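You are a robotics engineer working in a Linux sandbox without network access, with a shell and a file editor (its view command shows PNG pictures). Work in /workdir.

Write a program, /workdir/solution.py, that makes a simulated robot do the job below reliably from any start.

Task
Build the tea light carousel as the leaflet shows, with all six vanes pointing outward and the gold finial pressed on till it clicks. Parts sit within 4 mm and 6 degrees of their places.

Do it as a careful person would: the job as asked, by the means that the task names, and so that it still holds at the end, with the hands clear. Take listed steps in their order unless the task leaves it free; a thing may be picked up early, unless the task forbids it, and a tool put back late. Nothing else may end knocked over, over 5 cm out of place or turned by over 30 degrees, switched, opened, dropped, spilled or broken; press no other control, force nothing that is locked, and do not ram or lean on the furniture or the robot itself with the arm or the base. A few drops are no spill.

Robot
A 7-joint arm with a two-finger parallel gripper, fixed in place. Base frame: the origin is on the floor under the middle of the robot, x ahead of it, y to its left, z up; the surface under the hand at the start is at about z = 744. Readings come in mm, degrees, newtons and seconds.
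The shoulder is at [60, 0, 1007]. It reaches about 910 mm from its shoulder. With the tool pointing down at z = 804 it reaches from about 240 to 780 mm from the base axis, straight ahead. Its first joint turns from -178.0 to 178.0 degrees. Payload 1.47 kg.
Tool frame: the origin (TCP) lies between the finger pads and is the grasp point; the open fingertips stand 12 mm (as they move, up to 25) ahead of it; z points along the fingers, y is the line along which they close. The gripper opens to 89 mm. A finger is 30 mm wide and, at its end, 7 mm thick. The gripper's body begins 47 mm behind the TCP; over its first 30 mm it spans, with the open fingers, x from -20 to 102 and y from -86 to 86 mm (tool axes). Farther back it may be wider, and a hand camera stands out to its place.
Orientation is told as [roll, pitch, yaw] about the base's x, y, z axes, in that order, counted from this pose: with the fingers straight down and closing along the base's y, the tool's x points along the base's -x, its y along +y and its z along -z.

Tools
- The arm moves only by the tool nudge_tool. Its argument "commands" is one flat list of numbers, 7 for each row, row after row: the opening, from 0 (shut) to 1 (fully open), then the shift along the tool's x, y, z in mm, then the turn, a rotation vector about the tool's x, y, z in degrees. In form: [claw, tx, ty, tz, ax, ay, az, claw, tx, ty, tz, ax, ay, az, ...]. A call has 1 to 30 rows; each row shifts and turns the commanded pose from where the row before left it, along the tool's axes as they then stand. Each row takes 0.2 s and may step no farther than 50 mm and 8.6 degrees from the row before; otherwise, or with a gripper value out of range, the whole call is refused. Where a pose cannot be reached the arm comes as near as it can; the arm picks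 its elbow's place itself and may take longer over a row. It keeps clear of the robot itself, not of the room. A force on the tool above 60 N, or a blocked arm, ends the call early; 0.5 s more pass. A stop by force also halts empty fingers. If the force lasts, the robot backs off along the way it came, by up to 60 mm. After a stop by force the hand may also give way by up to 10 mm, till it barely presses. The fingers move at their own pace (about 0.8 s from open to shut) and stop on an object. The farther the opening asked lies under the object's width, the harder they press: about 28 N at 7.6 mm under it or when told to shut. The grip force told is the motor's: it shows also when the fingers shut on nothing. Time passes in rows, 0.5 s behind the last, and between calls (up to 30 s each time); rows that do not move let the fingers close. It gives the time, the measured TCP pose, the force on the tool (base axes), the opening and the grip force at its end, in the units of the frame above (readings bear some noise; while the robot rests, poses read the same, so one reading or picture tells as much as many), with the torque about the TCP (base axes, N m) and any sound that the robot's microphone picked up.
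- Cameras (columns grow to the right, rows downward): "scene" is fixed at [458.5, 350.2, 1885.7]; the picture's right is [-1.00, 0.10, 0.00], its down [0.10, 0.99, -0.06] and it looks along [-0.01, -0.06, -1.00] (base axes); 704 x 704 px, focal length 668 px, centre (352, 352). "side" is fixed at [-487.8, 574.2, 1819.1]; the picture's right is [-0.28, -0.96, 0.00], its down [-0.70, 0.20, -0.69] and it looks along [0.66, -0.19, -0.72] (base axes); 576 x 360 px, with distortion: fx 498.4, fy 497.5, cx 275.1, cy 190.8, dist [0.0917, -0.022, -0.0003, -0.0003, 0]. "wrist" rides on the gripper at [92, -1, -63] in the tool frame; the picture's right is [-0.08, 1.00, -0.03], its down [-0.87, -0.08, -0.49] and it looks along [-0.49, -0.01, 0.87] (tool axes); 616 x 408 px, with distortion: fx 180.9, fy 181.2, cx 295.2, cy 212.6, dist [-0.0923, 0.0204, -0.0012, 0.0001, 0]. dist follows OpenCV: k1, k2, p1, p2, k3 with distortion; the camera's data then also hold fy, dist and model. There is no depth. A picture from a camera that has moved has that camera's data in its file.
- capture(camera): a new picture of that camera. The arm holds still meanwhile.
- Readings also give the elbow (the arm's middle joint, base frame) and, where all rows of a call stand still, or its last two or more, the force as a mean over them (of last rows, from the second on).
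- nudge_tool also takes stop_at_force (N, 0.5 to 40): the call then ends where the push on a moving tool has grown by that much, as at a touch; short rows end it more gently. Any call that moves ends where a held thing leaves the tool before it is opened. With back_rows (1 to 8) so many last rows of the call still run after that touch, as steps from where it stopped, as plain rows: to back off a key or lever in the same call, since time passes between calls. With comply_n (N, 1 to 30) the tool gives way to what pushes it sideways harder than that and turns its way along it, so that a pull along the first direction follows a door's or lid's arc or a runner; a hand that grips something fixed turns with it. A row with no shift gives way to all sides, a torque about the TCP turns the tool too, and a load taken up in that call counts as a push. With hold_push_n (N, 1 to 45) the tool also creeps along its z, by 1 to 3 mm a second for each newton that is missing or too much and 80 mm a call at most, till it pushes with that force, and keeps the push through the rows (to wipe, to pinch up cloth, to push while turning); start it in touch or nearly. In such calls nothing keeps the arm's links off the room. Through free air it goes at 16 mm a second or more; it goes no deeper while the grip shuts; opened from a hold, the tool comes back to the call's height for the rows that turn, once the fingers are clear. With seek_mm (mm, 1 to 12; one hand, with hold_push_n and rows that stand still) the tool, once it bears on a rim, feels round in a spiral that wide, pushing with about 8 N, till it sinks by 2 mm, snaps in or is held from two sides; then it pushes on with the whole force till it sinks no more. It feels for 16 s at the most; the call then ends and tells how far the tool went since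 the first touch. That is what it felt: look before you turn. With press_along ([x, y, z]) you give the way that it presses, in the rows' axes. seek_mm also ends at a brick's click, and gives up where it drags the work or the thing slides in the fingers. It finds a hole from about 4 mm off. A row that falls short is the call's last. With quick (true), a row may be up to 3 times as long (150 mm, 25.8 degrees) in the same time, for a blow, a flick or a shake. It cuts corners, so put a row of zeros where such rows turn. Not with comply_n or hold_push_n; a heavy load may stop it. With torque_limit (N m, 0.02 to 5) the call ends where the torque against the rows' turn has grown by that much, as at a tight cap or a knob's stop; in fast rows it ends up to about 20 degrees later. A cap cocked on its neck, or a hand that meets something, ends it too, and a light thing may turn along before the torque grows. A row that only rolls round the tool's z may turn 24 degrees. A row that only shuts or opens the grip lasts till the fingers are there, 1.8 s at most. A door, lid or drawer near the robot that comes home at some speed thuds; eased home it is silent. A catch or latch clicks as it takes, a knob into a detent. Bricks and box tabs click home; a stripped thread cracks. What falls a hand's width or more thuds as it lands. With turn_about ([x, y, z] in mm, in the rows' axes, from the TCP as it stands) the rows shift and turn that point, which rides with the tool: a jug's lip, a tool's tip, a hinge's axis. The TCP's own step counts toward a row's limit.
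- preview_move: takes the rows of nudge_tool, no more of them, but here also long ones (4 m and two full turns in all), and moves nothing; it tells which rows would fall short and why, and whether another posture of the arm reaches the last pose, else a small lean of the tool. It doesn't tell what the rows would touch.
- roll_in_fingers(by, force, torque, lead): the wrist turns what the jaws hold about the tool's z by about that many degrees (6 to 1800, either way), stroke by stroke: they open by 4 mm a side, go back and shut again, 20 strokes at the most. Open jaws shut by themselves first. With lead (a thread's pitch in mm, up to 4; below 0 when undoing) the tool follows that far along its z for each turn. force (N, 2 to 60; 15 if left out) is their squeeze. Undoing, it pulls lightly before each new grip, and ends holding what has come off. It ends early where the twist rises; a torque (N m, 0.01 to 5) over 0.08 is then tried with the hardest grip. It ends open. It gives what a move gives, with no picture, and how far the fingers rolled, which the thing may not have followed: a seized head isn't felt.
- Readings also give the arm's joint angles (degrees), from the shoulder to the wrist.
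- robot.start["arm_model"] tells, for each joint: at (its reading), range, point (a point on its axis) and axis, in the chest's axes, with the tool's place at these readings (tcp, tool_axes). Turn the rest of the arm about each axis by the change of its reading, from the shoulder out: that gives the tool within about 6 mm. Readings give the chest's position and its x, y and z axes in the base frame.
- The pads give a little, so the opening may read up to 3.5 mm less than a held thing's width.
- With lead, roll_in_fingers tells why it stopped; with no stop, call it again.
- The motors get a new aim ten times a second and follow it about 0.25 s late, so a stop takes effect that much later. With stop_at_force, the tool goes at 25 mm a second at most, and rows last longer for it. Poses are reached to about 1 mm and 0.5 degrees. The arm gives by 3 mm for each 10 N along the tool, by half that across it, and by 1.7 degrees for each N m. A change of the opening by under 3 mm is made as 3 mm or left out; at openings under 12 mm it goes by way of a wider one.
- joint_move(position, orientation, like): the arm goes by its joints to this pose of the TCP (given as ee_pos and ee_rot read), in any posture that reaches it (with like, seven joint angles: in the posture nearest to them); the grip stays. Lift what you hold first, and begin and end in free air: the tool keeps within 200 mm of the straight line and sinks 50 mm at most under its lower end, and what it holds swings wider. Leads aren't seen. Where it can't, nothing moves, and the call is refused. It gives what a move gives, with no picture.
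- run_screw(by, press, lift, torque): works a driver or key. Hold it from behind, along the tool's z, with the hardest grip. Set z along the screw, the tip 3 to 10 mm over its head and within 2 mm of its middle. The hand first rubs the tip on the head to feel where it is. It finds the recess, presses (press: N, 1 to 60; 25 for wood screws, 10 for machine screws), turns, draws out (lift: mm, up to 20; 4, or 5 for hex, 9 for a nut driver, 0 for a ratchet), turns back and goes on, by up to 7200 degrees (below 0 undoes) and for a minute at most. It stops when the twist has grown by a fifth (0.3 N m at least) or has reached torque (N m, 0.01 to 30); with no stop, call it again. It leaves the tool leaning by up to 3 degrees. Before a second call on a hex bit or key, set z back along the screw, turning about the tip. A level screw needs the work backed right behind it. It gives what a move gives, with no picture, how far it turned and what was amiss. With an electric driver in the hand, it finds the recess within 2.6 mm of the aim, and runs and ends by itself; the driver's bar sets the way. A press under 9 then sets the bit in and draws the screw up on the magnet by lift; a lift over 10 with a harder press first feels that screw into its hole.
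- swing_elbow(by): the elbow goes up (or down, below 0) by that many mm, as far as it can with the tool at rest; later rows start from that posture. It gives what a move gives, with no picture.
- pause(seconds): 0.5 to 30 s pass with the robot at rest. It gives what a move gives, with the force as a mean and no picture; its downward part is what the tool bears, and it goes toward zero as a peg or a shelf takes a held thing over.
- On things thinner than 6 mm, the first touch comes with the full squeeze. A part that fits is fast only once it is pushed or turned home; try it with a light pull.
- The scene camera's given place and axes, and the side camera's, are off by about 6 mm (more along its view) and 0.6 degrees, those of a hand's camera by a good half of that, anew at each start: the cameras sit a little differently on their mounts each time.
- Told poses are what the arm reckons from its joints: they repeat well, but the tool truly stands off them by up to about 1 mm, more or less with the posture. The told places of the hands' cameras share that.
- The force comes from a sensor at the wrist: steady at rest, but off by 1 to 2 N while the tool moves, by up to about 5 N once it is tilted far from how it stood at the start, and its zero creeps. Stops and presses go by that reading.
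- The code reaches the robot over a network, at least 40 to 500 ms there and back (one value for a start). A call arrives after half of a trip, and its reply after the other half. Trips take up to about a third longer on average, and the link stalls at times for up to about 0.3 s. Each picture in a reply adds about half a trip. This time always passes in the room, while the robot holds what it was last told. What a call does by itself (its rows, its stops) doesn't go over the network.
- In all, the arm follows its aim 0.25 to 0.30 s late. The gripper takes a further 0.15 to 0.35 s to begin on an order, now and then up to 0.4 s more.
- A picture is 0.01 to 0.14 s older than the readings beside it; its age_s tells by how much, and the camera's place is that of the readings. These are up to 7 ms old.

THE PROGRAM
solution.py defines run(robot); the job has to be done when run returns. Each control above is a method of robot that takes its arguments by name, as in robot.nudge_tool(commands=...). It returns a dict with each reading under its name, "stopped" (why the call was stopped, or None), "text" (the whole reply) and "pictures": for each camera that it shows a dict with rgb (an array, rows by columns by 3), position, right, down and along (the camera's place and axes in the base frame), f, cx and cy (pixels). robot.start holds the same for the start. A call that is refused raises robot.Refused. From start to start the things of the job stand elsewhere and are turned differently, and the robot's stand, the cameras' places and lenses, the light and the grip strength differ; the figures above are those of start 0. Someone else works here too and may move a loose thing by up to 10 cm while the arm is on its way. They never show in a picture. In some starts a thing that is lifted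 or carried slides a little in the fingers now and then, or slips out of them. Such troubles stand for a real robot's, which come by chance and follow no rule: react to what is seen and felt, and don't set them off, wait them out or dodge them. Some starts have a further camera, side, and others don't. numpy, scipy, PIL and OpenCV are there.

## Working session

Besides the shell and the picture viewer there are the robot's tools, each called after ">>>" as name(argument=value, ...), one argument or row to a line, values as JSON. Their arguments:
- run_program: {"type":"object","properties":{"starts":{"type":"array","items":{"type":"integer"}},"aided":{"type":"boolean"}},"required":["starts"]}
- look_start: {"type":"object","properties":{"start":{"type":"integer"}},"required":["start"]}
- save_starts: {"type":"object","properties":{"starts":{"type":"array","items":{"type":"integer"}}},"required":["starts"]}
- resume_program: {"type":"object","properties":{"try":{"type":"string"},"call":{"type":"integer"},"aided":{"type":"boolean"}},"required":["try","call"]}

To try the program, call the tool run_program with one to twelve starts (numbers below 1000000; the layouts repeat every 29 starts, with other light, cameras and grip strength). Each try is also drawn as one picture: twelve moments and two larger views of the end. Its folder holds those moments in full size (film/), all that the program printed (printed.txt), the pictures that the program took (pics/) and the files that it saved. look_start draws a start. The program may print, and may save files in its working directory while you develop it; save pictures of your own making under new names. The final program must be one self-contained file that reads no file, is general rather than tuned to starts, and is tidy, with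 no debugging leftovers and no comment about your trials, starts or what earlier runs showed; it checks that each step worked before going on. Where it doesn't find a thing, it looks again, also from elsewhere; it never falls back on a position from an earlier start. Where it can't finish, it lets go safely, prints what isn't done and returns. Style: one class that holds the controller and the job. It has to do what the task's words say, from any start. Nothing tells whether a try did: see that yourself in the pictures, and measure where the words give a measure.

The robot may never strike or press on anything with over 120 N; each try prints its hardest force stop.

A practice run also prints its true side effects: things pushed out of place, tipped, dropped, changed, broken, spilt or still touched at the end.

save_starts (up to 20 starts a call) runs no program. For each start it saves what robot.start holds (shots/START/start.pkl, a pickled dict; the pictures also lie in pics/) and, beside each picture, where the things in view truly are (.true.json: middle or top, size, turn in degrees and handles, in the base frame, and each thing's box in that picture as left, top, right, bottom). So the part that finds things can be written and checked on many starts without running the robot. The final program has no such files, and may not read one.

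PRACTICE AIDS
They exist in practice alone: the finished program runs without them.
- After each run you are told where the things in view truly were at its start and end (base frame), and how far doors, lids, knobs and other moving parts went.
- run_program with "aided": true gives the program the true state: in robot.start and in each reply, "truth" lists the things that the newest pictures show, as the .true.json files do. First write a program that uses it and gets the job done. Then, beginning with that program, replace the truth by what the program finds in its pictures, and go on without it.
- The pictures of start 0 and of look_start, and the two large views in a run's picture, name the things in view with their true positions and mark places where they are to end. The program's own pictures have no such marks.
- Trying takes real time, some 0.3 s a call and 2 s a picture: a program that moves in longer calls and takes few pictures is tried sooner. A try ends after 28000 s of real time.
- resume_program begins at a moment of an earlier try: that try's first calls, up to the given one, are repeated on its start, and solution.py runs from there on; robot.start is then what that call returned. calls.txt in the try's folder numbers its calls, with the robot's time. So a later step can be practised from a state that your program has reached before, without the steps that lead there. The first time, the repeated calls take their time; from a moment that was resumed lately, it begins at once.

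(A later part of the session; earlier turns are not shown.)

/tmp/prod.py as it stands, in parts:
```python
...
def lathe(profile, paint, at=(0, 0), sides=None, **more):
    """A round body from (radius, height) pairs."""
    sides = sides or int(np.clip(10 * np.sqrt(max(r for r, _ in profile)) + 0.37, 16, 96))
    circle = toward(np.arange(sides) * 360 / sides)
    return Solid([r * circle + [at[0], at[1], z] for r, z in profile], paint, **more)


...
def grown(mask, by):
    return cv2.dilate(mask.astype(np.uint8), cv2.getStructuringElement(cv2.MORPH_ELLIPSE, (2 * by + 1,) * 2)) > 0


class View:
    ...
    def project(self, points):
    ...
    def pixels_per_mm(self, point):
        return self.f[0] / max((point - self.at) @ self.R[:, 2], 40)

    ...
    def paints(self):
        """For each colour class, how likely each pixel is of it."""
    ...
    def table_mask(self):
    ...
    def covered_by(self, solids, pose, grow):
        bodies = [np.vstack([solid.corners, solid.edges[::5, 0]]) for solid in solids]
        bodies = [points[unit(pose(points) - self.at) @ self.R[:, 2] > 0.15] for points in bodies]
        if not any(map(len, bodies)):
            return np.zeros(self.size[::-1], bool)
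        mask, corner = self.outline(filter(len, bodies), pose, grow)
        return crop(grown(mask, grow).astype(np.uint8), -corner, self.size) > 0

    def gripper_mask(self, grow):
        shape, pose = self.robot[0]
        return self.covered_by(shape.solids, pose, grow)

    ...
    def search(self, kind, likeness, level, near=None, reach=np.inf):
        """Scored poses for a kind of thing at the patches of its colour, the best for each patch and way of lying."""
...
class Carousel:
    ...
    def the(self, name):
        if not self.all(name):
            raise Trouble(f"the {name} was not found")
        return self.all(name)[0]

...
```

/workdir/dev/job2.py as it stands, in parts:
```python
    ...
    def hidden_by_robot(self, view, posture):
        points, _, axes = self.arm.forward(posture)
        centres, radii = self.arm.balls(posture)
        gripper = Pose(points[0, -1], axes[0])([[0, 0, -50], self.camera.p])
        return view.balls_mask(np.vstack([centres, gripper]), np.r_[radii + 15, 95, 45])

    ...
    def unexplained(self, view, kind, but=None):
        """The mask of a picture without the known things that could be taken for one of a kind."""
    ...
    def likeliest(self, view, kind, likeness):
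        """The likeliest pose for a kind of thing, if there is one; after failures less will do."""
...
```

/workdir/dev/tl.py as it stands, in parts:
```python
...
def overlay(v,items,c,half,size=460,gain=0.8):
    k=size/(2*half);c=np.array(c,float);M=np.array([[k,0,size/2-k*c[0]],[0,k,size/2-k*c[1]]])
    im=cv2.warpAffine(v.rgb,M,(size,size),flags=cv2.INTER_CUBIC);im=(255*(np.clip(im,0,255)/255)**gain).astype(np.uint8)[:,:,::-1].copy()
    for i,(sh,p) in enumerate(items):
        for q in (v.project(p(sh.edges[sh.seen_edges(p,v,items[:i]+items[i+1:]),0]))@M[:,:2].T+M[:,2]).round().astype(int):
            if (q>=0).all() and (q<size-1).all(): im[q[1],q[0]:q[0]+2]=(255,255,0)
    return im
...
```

```bash
cd /workdir; sed -i "s/        if k=='PUTDOWN'/        if k=='!' and 'SIMDROP' in l: print(part,w[1],'DROP',l.split('z ')[1].split()[0],end='; ');continue\n        if k=='PUTDOWN'/" dev/q; for s in 30 32 34 36 37; do dev/q 024_start$s | cut -c1-170; done
```

```text
## 024_start30
tea 39 DROP 288; tea 130 DROP 91; tea 182 DROP 95; tea 222 survey {'tea light': 1}
tea tea light (1 to go): a tea light was not found.
tea 264 survey {'tea light': 1}
tea tea light (1 to go): a tea light was not found.
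tea 285 recognise tea light {} False 0.18 [380. 74. 742.] [0. 0. 0.] 1.0
tea tea light (1 to go): a tea light is not where it was seen.
tea 301 recognise tea light {} False 0.22 [374. 80. 742.] [0. 0. 0.] 1.0
tea tea light (1 to go): a tea light is not where it was seen.
tea 336 survey {'tea light': 1}
tea tea light (1 to go): a tea light was not found.
tea 374 survey {'tea light': 1}
tea Not done: tea light (1 to go) and the steps after it.
tea END tea light (1 to go) cpu 73 real 562
## 024_start32
tea 92 DROP 158; tea 114 DROP 96; spin 190 DROP 250; spin 204 recognise spindle {} True 0.7 [392. 376. 762.] [128.91 -9.64 19.24] -0.04
spin 214 PD; spin spindle (1 to go): there is no room to put the spindle down.
spin 215 PD; spin 215 PD; spin spindle (1 to go): there is no room to put the spindle down.
spin 216 PD; spin 216 PD; spin spindle (1 to go): there is no room to put the spindle down.
spin 217 PD; spin 217 PD; spin spindle (1 to go): there is no room to put the spindle down.
spin 218 PD; spin 218 PD; spin spindle (1 to go): there is no room to put the spindle down.
spin 219 PD; spin Not done: spindle (1 to go) and the steps after it.
spin 223 feel False off [-0.69 -2.58 54.27] F [0.8, 1.1, 0.6]
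spin END spindle (1 to go) cpu 62 real 439
## 024_start34
 10 sight 0.24 [477.56 7.57 743.07] [ -2.92 -2.41 -18.85]
tea 34 DROP 69; tea  ! 51 left the tool [] [-0.1, 0.1, 0.0]
tea 100 DROP 104; tea 113 recognise tea light {} True 0.81 [507. 21. 759.] [-5.64 -3.81 21.4 ] 1.0
tea  ! 121 left the tool [] [-0.3, 0.2, 0.1]
tea 134 recognise tea light {} True 0.8 [506. 21. 759.] [-5.47 -3.6 21.95] 1.0
spin 223 DROP 207; spin 228 inhand False [ 0.04 -0. -0.12] [-0.29 0.11 0.01] [-0.05 0.05] 0.31
spin 230 inhand False [ 0.05 0. -0.17] [-0.06 -0.11 0.08] [-0.22 0.05] 0.31
spin 232 inhand False [-0.04 -0.16 0.03] [ 0.06 0.04 -0.02] [-0.25 0.08] 0.31
spin 233 feel False off [ 0.77 -0.27 38.84] F [-0.1, 0.1, 0.5]
spin 236 inhand True [ 0.74 -0.34 1.31] [ 0.1 1.34 -0.12] [-0.25 0.1 ] 0.39
spin spindle (1 to go): the arm did not get through (out of reach).
spin 240 feel False off [ -5.1 0. -17.9] F [-0.1, 0.1, -0.3]
spin 240 PD; spin spindle (1 to go): the arm did not get through (out of reach).
spin 248 feel False off [ -4.83 1.46 -16.9 ] F [0.0, 0.1, -0.6]
spin 248 PD; spin  ! 255 stopped in row 6: the force on the tool passed its limit at 60 N (the readings are from after the stop) [] [-0.2, 0.1, 0.8]
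spin spindle (1 to go): the arm did not get through (stopped in row 6: the force on the tool passed its limit at 60 N (the readings are from after the stop
spin 256 PD; spin 260 inhand False [ 0.06 -0.11 -0.11] [0.08 0.07 0.06] [-0.04 0.08] 0.34
spin  ! 263 stopped in row 6: the force on the tool passed its limit at 60 N (the readings are from after the stop) [] [-0.2, 0.0, 0.4]
spin spindle (1 to go): the arm did not get through (stopped in row 6: the force on the tool passed its limit at 60 N (the readings are from after the stop
spin 264 PD; spin spindle (1 to go): the arm did not get through (out of reach).
spin 272 feel False off [ -4.11 -0.99 -16.9 ] F [0.0, 0.0, -0.6]
spin 272 PD; spin spindle (1 to go): the arm did not get through (out of reach).
spin 280 feel False off [ -3.01 -0.19 -17.1 ] F [0.0, 0.0, -0.8]
spin 280 PD; spin Not done: spindle (1 to go) and the steps after it.
spin 281 feel False off [ -0.3 -0.2 245.45] F [-0.2, 0.2, 0.5]
spin END spindle (1 to go) cpu 73 real 543
## 024_start36
spin 143 DROP 209; spin 153 feel False off [ 0.34 -0.11 31.58] F [0.2, -0.4, 0.6]
spin 161 feel False off [ 0.5 -0.26 31.57] F [0.3, -0.5, 0.6]
spin 163 feel False off [-0.44 0.26 31.67] F [0.2, -0.3, 0.3]
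spin 165 feel False off [ 0.35 0.23 31.67] F [0.3, -0.5, 0.4]
spin 173 feel False off [ 0.39 0.5 31.46] F [0.4, -0.4, 0.8]
spin 175 feel False off [-0.23 -0.99 31.46] F [0.2, -0.6, 0.5]
spin 177 feel False off [-0.01 0.88 31.46] F [0.1, -0.3, 0.6]
spin 179 feel False off [ 0.07 -0.27 31.66] F [0.2, -0.6, 0.4]
spin spindle (1 to go): the spindle did not go in.
spin 181 PD; spin 187 inhand False [ 0.02 0.03 -0.07] [-0.01 -0.05 -0.06] [-0.35 0.09] 0.33
spin 190 feel False off [ 0.38 0.01 31.53] F [0.2, -0.2, 0.5]
spin 198 feel False off [ 0.29 0.15 31.28] F [0.2, -0.5, 0.3]
spin 200 feel False off [-0.16 -0.14 31.28] F [0.1, -0.5, 0.7]
spin 202 feel False off [ 0.44 -0.17 31.28] F [0.4, -0.7, 0.5]
spin 210 feel False off [ 0.19 0.3 31.4 ] F [0.5, -0.4, 0.7]
spin 212 feel False off [ 0.17 -0.29 31.3 ] F [0.1, -0.8, 0.4]
spin 214 feel False off [-0.21 -0.22 31.5 ] F [0.2, -0.9, 0.5]
spin 216 feel False off [ 0.38 0.43 31.4 ] F [0.4, -0.7, 0.4]
spin spindle (1 to go): the spindle did not go in.
spin 218 PD; spin 227 feel False off [ 0.37 -0.18 31.02] F [0.5, -0.5, 0.4]
spin 234 inhand False [-0.01 0.06 -0.01] [-0.01 0.02 -0. ] [-0.29 0.06] 0.34
spin 235 feel False off [ 0.28 -0.05 31.27] F [0.5, -0.5, 0.3]
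spin 237 feel False off [ 0.28 0.31 31.37] F [0.3, -0.4, 0.2]
spin 239 feel False off [ 0.38 -0.7 31.27] F [0.7, -0.7, 0.4]
spin 246 inhand False [-0.04 0.02 0.03] [-0. -0.01 -0.01] [-0.24 0.03] 0.35
spin 247 feel False off [ 0.12 0.25 31.43] F [0.5, -0.1, 0.3]
spin 249 feel False off [ 0.6 -0.35 31.23] F [0.5, -0.9, 0.5]
spin 251 feel False off [-0.24 -0.03 31.33] F [0.3, -0.3, 0.2]
spin 253 feel False off [ 0.76 -0.06 31.13] F [0.6, -0.3, 0.4]
spin spindle (1 to go): the spindle did not go in.
spin 255 PD; spin 264 feel False off [ 0.54 0.21 31.02] F [0.6, -0.5, 0.3]
spin 271 inhand False [0.01 0.1 0.06] [-0.03 0.09 0.03] [-0.22 0.03] 0.35
spin 272 feel False off [ 0.52 -0.33 31.29] F [0.7, -0.4, 0.3]
spin 274 feel False off [ 0.32 0.03 31.09] F [0.6, -0.4, 0.4]
spin 276 feel False off [-0.08 0.01 31.19] F [0.6, -0.2, 0.2]
spin 284 feel False off [ 0.36 -0.02 31.18] F [0.6, -0.3, 0.3]
spin 286 feel False off [ 0.15 -0.52 31.08] F [0.6, -0.5, 0.5]
spin 288 feel False off [-0.29 -0.3 31.18] F [0.3, -0.9, 0.4]
spin 290 feel False off [ 0.3 0.27 30.98] F [0.4, -0.6, 0.6]
spin spindle (1 to go): the spindle did not go in.
spin 292 PD; spin spindle (1 to go): the arm did not get through (out of reach).
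spin 300 feel False off [ -2.5 -2.14 -17.3 ] F [0.2, -0.2, -0.7]
spin 300 PD; spin 310 feel False off [ 0.42 0.33 27.43] F [0.3, -0.2, 0.6]
spin 311 feel False off [ 0.82 -0.37 27.13] F [0.0, -0.4, 0.8]
spin 319 feel False off [ 0.23 -0.31 28.81] F [0.1, -0.4, 0.9]
spin 320 feel False off [ 0.63 -0.21 28.71] F [0.2, -0.3, 0.8]
spin 322 feel False off [ 0.3 0.14 28.51] F [0.3, -0.4, 0.1]
spin 323 feel False off [ 0.1 -0.16 28.51] F [0.0, -0.1, 0.5]
spin 325 feel False off [-0.65 -0.27 28.51] F [0.2, -0.3, 0.5]
spin 326 feel False off [ 0.25 -0.17 28.31] F [-0.2, -0.2, 0.8]
spin 334 feel False off [ 0.14 -0.75 28.38] F [-0.2, -0.2, 0.4]
spin 335 feel False off [ 0.44 -0.65 28.28] F [-0.5, -0.3, 0.4]
spin 337 feel False off [-0.07 -0.1 28.38] F [0.1, -0.1, 0.4]
spin 338 feel False off [ 1.33 -0.3 28.28] F [0.2, -0.1, 0.5]
spin 340 feel False off [-0.27 -0.06 32.18] F [0.9, -0.7, -1.3]
spin 342 feel False off [ 0.44 0.62 28.08] F [0.1, -0.1, 0.4]
spin 343 feel False off [ 0.64 0.42 27.98] F [0.0, -0.2, 0.5]
spin spindle (1 to go): the spindle did not go in.
spin 345 PD; spin Not done: spindle (1 to go) and the steps after it.
spin 346 feel False off [ 0.16 -1.02 215.52] F [0.1, 0.2, 0.4]
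spin END spindle (1 to go) cpu 82 real 835
## 024_start37
tea tea light (4 to go): a tea light is not where it was seen.
tea 97 DROP 183; tea 145 DROP 82; tea 182 survey {'tea light': 1}
tea tea light (1 to go): a tea light was not found.
tea 217 survey {'tea light': 1}
tea tea light (1 to go): a tea light was not found.
tea 237 recognise tea light {} False 0.33 [305. 261. 732.] [0. 0. 0.] 1.0
tea tea light (1 to go): a tea light is not where it was seen.
tea 258 recognise tea light {} False 0.35 [301. 261. 732.] [0. 0. 0.] 1.0
tea tea light (1 to go): a tea light is not where it was seen.
tea 291 survey {'tea light': 1}
tea tea light (1 to go): a tea light was not found.
tea 324 survey {'tea light': 1}
tea Not done: tea light (1 to go) and the steps after it.
tea END tea light (1 to go) cpu 66 real 533
```

```bash
cd /workdir; for s in 29 31 39; do dev/q 024_start$s | cut -c1-190; done; dev/w 24 34 220 226; dev/w 24 36 140 152; dev/w 24 32 196 214
```

```text
## 024_start29
tea 40 bearer [0. 0. 0.] [0. 0. 0.] tilt [ 0. -0.] [0.04 0.04]
tea tea light (4 to go): the base is not where it was.
tea 41 PD; tea 89 DROP 270; tea  ! 165 left the tool [] [-0.4, -0.1, -0.3]
spin 211 DROP 255; turn 262 DROP 294; turn 299 survey {'turntable': 1}
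turn turntable (1 to go): a turntable was not found.
turn 334 survey {'turntable': 1}
turn turntable (1 to go): a turntable was not found.
turn 350 ADOPT build_in True
tree 393 DROP 270; tree 441 DROP 287; tree 489 DROP 329; tree 508 PD; fini 586 PD; vane 643 DROP 74; vane 663 PD; vane 684 DROP 300; vane 711 PD; vane vane (6 to go): a vane is not where it 
vane 759 recognise vane {} True 0.983 [190. 408. 762.] [ -0.31 -12.06 0.06] 0.86
vane 766 DROP 312; vane 790 DROP 368; vane 835 PD; vane 852 DROP 262; vane 873 PD; vane 874 DROP 189; vane 926 PD; vane 938 recognise vane {} True 0.75 [643. -42. 762.] [16.9 15.52 -0.04] 0.
vane 975 PD; vane 997 DROP 288; vane 1019 PD; vane 1036 PD; vane 1049 recognise vane {} True 0.88 [215. 470. 762.] [ 6.55 21.61 0.15] 0.85
vane END None cpu 262 real 2029
## 024_start31
tea 67 DROP 94; tea 107 survey {'tea light': 1}
tea tea light (3 to go): a tea light was not found.
tea 144 survey {'tea light': 1}
tea 172 feel False off [ 0.76 0.88 11. ] F [-0.3, -0.1, -0.4]
tea 180 feel False off [ 0.5 -0.17 10.68] F [-0.4, -0.1, -0.3]
tea 182 feel False off [0.12 0.63 8.28] F [0.3, -0.2, -0.3]
tea 184 feel False off [-0.11 0.03 7.38] F [0.1, -0.1, 0.5]
tea 191 inhand False [-0.03 0.03 -0.04] [-0.07 -0.09 -0.02] [0. 0.16] 0.27
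tea 192 feel False off [ 0.5 -0.35 7.6 ] F [0.0, 0.0, 0.2]
tea 194 feel False off [0.7 0.28 7.5 ] F [-0.3, 0.4, 0.5]
tea 196 feel False off [-0.36 -0.33 7.4 ] F [-0.2, -0.5, 0.5]
tea 198 feel False off [0.07 0.57 7.3 ] F [-0.3, 0.2, 0.7]
tea tea light (3 to go): the tea light did not go in.
tea 200 PD; tea 239 survey {'tea light': 1}
tea 261 feel False off [ 0.77 -0.02 11.79] F [-0.3, -0.1, 0.8]
tea 269 feel False off [ 0.22 0.25 11.57] F [0.1, -0.3, 0.1]
tea 271 feel False off [-0.04 -0.29 8.57] F [-0.1, -0.4, 0.2]
tea 273 feel False off [-0.71 0.18 8.37] F [-0.1, -0.3, 0.9]
tea 281 feel False off [-0.45 -0.91 10.89] F [-1.2, -1.4, -0.3]
tea 283 feel False off [1.42 0.77 9.69] F [0.0, -0.3, 0.4]
tea 285 feel False off [ 0.36 -1.53 9.59] F [1.5, -2.0, 0.5]
tea 287 feel False off [-3.09 4.5 9.19] F [-0.8, -0.8, 2.8]
tea tea light (3 to go): the tea light did not go in.
tea 289 PD; tea 293 feel False off [ 1.12 -1.07 9.53] F [0.3, -0.2, 0.3]
tea 313 recognise tea light {} True 0.53 [ 377. -249. 761.] [25.41 -0.94 16.25] 0.999
turn 432 DROP 291; tree 495 seat 0.35 [-2.47 0.95 -0.42] [0.66 0.82 1.03]
tree 581 seat 0.12 [-0.29 -1.07 4.26] [-0.26 -1.42 0.72]
tree 588 recognise tree {} True 0.43 [ 524. -107. 770.] [ 35.49 12.47 -42.53] 0.7
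tree 588 DRAG [ 523.61 -107.44 769.79]
tree tree (1 to go): the tree cannot be reached.
tree 597 recognise tree {} False 0.23 [ 510. -142. 744.] [0. 0. 0.] 1.0
tree tree (1 to go): a tree is not where it was seen.
tree 606 recognise tree {} True 0.57 [ 538. -129. 808.] [39.85 2.2 51.24] 1.0
tree 606 DRAG [ 537.61 -128.65 808.1 ]
tree tree (1 to go): the tree cannot be reached.
tree 614 recognise tree {} False 0.24 [ 498. -131. 757.] [0. 0. 0.] -0.15
tree tree (1 to go): a tree is not where it was seen.
tree 622 recognise tree {} True 0.49 [ 491. -121. 809.] [-18.71 20.86 64.6 ] 1.0
tree 627 recognise tree {} True 0.55 [ 491. -121. 806.] [-0.36 0.03 -2.9 ] 1.0
tree 629 ADOPT build_in True
vane 734 DROP 198; vane 758 inhand False [0.18 0.89 0.08] [-1.06 -0.11 -3.39]
vane 759 PD; vane 773 recognise vane {} True 0.86 [348. 325. 762.] [ 0.8 14.4 0.08] 0.86
vane 837 DROP 312; vane 857 PD; vane 932 DROP 287; vane 953 PD; vane 975 PD; vane  ! 985 ['heard: thud'] [0.1, -0.3, 0.9]
vane 986 recognise vane {} False 0.31 [ 426. -366. 751.] [0. 0. 0.] -0.97
vane vane (1 to go): a vane is not where it was seen.
vane 1008 DROP 288; vane 1030 PD; vane Not done: vane (1 to go) and the steps after it.
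vane END vane (1 to go) cpu 267 real 1946
## 024_start39
tea 32 DROP 71; tea tea light (4 to go): a tea light is not where it was seen.
tea 149 DROP 89; turn 223 DROP 271; tree 271 DROP 265; tree 320 DROP 266; tree 396 PD; fini 468 PD; fini 485 DROP 228; fini 503 PD; vane 550 DRAG [-41.35 447.24 755.29]
vane 578 PD; vane 622 PD; vane 705 DROP 277; vane 728 PD; vane 747 PD; vane 751 DROP 126; vane 807 PD; vane 820 recognise vane {} True 1.12 [238. 466. 757.] [ 1.06 30.02 0.01] 0.86
vane 829 PD; vane END None cpu 209 real 1745
220 feel True off [-0.35 0.23 -0.27] F [0.0, 0.0, 0.2]
221 fingers 0.0 13.7 27.6 F [-0.1, 0.0, 0.4]
222 inhand False [ 0.41 -0.51 0.1 ] [ 0.19 0.5 -0.03]
! 223 SIMDROP z 207 [] [-0.2, 0.0, -0.1]
223 feel False off [-0.09 -0.24 -0.17] F [-0.2, 0.0, -0.1]
140 feel True off [0.35 0.08 0.67] F [0.1, -0.6, 0.3]
141 fingers 0.0 13.6 20.4 F [0.1, -0.5, 0.3]
142 inhand False [ 0.48 0.11 -0.17] [-0.15 0.15 0.04]
! 143 SIMDROP z 209 [] [-0.1, -0.4, 0.2]
143 feel False off [ 0.34 0.05 -6.33] F [-0.1, -0.4, 0.2]
148 inhand False [-0.04 -0.1 0.08] [0.04 0.04 0.01] [-0.17 0.02] 0.43
150 inhand False [-0.02 -0.04 -0.08] [ 0.01 -0.08 -0.05] [-0.47 0.09] 0.38
150 bearer [-0.22 -0.33 -0.17] [ 0.02 -0.01 -0.01] tilt [0. 0.] [0.81 0.82]
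152 inhand False [-0.02 0.09 0.15] [-0.03 0.14 0.06] [-0.35 0.14] 0.36
152 bearer [-0.09 0.16 -0.01] [-0. 0.01 0.04] tilt [0.01 0. ] [0.82 0.81 0.79]
199 survey {}
199 ===== spindle
199 plan True inf cpu 0.1
199 plan False inf cpu 1.1
204 recognise spindle {} True 0.7 [392. 376. 762.] [128.91 -9.64 19.24] -0.04
204 plan True inf cpu 0.1
204 plan False 21.17 az 5 z [-0.46 0.25 -0.85] gc 12.1 cpu 1.2
206 recognise spindle {} True 0.68 [393. 373. 757.] [ 1.04 -2.6 -4.9 ] 0.0
206 plan True inf cpu 0.1
206 plan False 23.77 az 180 z [-0.49 0.14 -0.86] gc 12.3 cpu 1.1
211 feel True off [0.03 0.21 0.3 ] F [0.4, 0.5, 0.3]
212 fingers 0.0 13.5 28.0 F [0.2, 0.8, -0.1]
214 PUTDOWN
spindle (1 to go): there is no room to put the spindle down.
```

```bash
cd /workdir; dev/x "
ims=[]
for s,ns in ((36,(142,148,150,152)),(34,(222,228,232,236))):
  R=Run((24,s))
  for n in ns:
    j,v=R.at(n,'after');tool=U(R.L[n]['before']['tool']);p=tool@j.in_hand;c=v.project(p([0,0,30]))
    ims.append(overlay(v,[(j.held.kind.shape,p),(j.the('base').kind.shape,j.the('base').pose)],c,48,380))
cv2.imwrite('v/a.png',mont(ims,4))"; sed -n 233,256p runs/024_start34/calls.txt | tr '\n' ';'
```

```text
233 375.7 s nudge_tool;234 377.1 s nudge_tool;235 379.3 s nudge_tool;236 379.4 s capture;237 381.9 s nudge_tool;238 381.9 s capture;239 385.3 s nudge_tool;240 387.9 s nudge_tool;241 390.7 s nudge_tool;242 391.9 s nudge_tool;243 393.9 s nudge_tool;244 394.0 s capture;245 396.4 s nudge_tool;246 396.5 s capture;247 399.8 s nudge_tool;248 402.3 s nudge_tool;249 405.5 s nudge_tool;250 406.7 s nudge_tool;251 408.8 s nudge_tool;252 408.8 s capture;253 411.3 s nudge_tool;254 411.4 s capture;255 414.1 s nudge_tool;256 416.9 s nudge_tool;
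```

View /workdir/v/a.png

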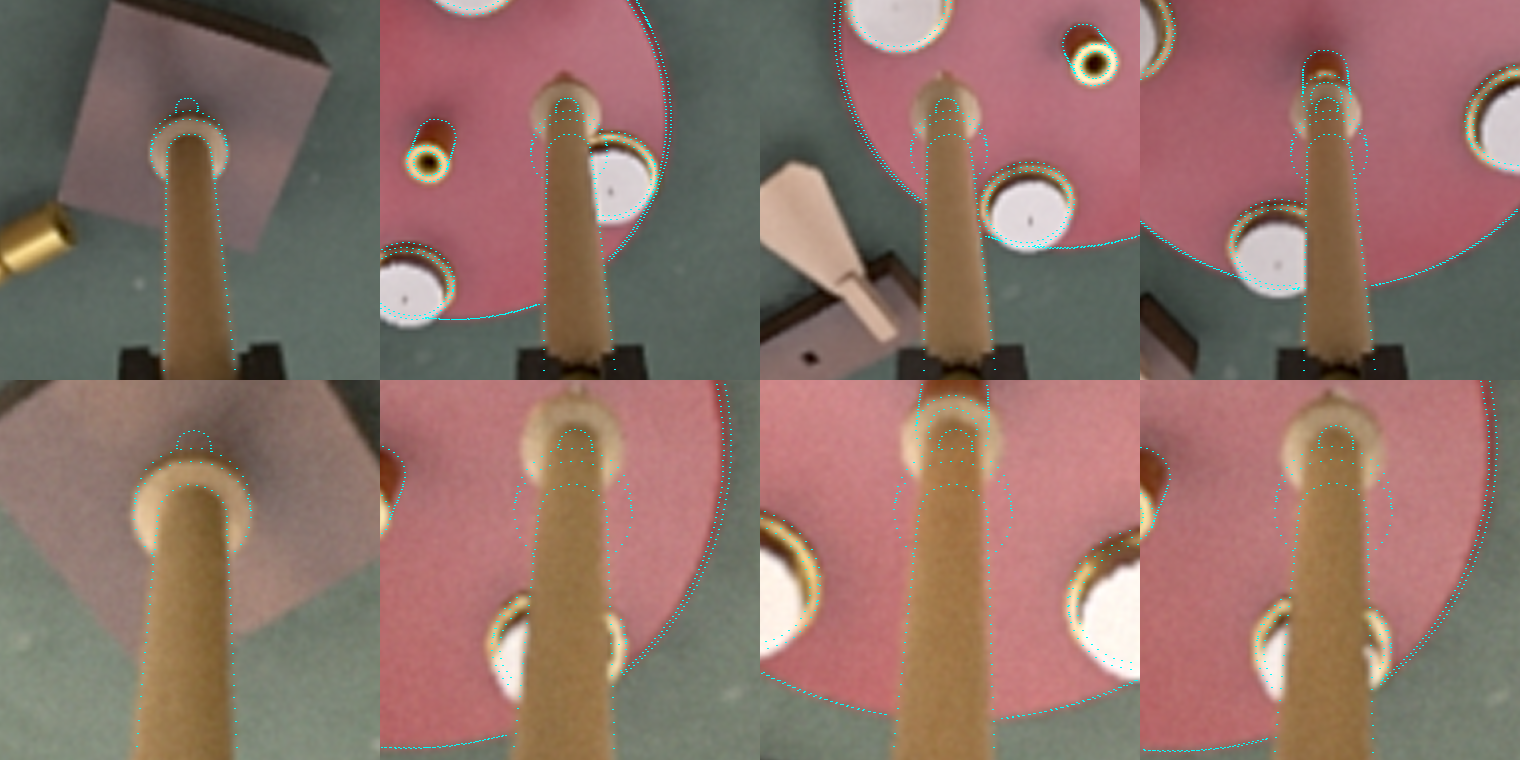

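```bash
cd /workdir; cat > dev/t10.py <<'E'
def surv(r,s,n0,name,mm=130,size=250):
    R=Run((r,s));n=min(n for n,e in R.L.items() if n>=n0 and e['cam']=='scene');j,v=R.at(n);k=j.kinds[name]
    hidden=j.hidden_by_robot(v,j.joints);like=v.paints[k.paint]*~hidden*v.table_mask()*j.unexplained(v,k)
    S=sorted(v.search(k,like,j.level),key=lambda a:-a[0])[:3];p=j.likeliest(v,k,like)
    print(s,n,name,[(round(a,2),b.p.round()) for a,b in S],p and p.p.round())
    b=j.the('base');c=v.project(b.middle);h=mm*v.pixels_per_mm(b.middle);w=copy.copy(v);w.rgb=np.dstack([255*like,255*v.paints[k.paint],255*hidden]).astype(np.float32)
    return [overlay(v,[(k.shape,p)] if p else [],c,h,size),overlay(w,[],c,h,size)]
E
dev/x "
exec(open('dev/t10.py').read())
ims=sum([surv(24,*a) for a in [(29,262,'turntable'),(30,182,'tea light'),(31,67,'tea light'),(37,145,'tea light')]],[])
cv2.imwrite('v/a.png',mont(ims,4))"
```

```text
29 269 turntable [(0.42, array([397., 240., 744.]))] None
30 188 tea light [] None
31 74 tea light [] None
37 152 tea light [] None
```

View /workdir/v/a.png

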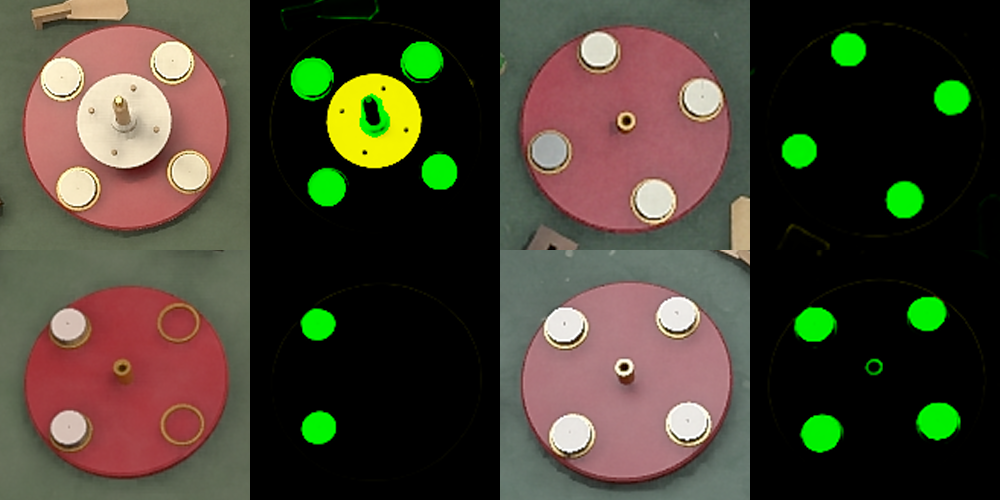

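```bash
cd /workdir; dev/x "
ims=[]
for s in (30,29,32):
  R=Run((24,s))
  for n in [n for n,e in R.L.items() if e['by']=='grip'][:6]:
    j,v=R.at(n);t=min(j.things,key=lambda t:np.linalg.norm(t.middle-j.tool([0,0,30])))
    im=overlay(v,[],v.project(t.middle),32*v.pixels_per_mm(t.middle),200);cv2.putText(im,f'{s} {n}',(3,14),0,0.5,(0,255,255));ims.append(im)
cv2.imwrite('v/a.png',mont(ims,6))"
```

```text
(no output)
```

View /workdir/v/a.png

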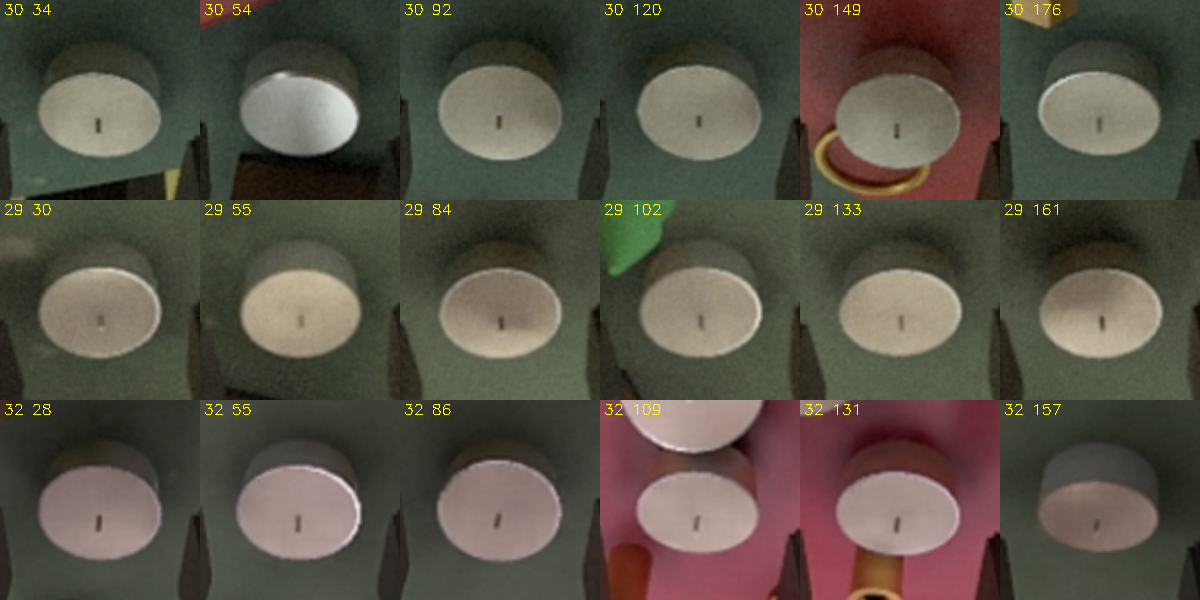

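```bash
cd /workdir; cat > dev/t11.py <<'E'
from multiprocessing import Pool
def mark(v,t):
    logs=np.log(v.rgb.mean(2)+4);d=np.abs(cv2.GaussianBlur(logs,(0,0),0.9)-cv2.GaussianBlur(logs,(0,0),2.0))
    A=v.covered_by([lathe([(2,15),(2,19)],'hole')],t.pose,0);B=v.covered_by([lathe([(11,14.9),(11,15)],'hole')],t.pose,0)&~grown(A,3)
    hid=v.gripper_mask(4)[A].any()
    return (round(100*float(d[A].max()),1) if not hid else -1,round(100*float(np.median(d[B])),2) if B.any() else -1)
def one(d):
    r,s=int(d.split('/')[-1][:3]),d.split('start')[-1];out=[]
    R=Run((r,s));K=list(R.L)
    for i,n in enumerate(K):
        if R.L[n]['by']!='grip': continue
        j,v=R.at(n);t=min(j.things,key=lambda t:np.linalg.norm(t.middle-j.tool([0,0,30])))
        if t.name!='tea light': continue
        out.append((r,s,n,[mark(R.at(m)[1],t) for m in K[i-2:i+1]]))
    return out
A=sum(Pool(2).map(one,[d for d in sorted(glob.glob('/workdir/runs/02[0124]*'))]),[])
print(len(A))
for a in sorted(A,key=lambda a:max(a[3][0][0],a[3][1][0]))[:14]: print(a)
print(np.percentile([[x[1] for x in a[3]] for a in A],[5,50,95,100],axis=0))
E
dev/x "exec(open('dev/t11.py').read())"
```

```text
132
(24, '30', 54, [(1.5, 0.61), (1.3, 0.63), (1.9, 0.42)])
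(20, '2', 27, [(5.1, 0.5), (5.7, 0.42), (9.7, 0.59)])
(20, '2', 106, [(6.2, 0.35), (5.1, 0.36), (14.2, 0.47)])
(21, '9', 31, [(6.5, 0.39), (6.8, 0.33), (11.4, 0.37)])
(22, '9', 95, [(7.8, 0.16), (7.6, 0.23), (12.0, 0.21)])
(21, '9', 82, [(6.3, 0.29), (8.2, 0.16), (8.1, 0.42)])
(21, '9', 61, [(8.4, 0.3), (5.1, 0.2), (10.5, 0.51)])
(21, '9', 216, [(8.5, 0.13), (7.8, 0.17), (16.8, 0.26)])
(22, '9', 33, [(8.6, 0.22), (5.6, 0.31), (10.6, 0.2)])
(20, '2', 78, [(8.7, 0.39), (7.7, 0.41), (12.3, 0.41)])
(22, '9', 121, [(8.8, 0.13), (6.5, 0.18), (13.2, 0.27)])
(21, '9', 103, [(4.5, 0.2), (8.9, 0.25), (8.5, 0.29)])
(22, '9', 59, [(8.9, 0.15), (7.7, 0.15), (12.7, 0.28)])
(20, '2', 52, [(9.2, 0.36), (8.5, 0.38), (14.6, 0.63)])
[[0.13 0.15 0.26]
 [0.22 0.24 0.36]
 [0.37 0.38 0.59]
 [0.61 0.63 0.77]]
```

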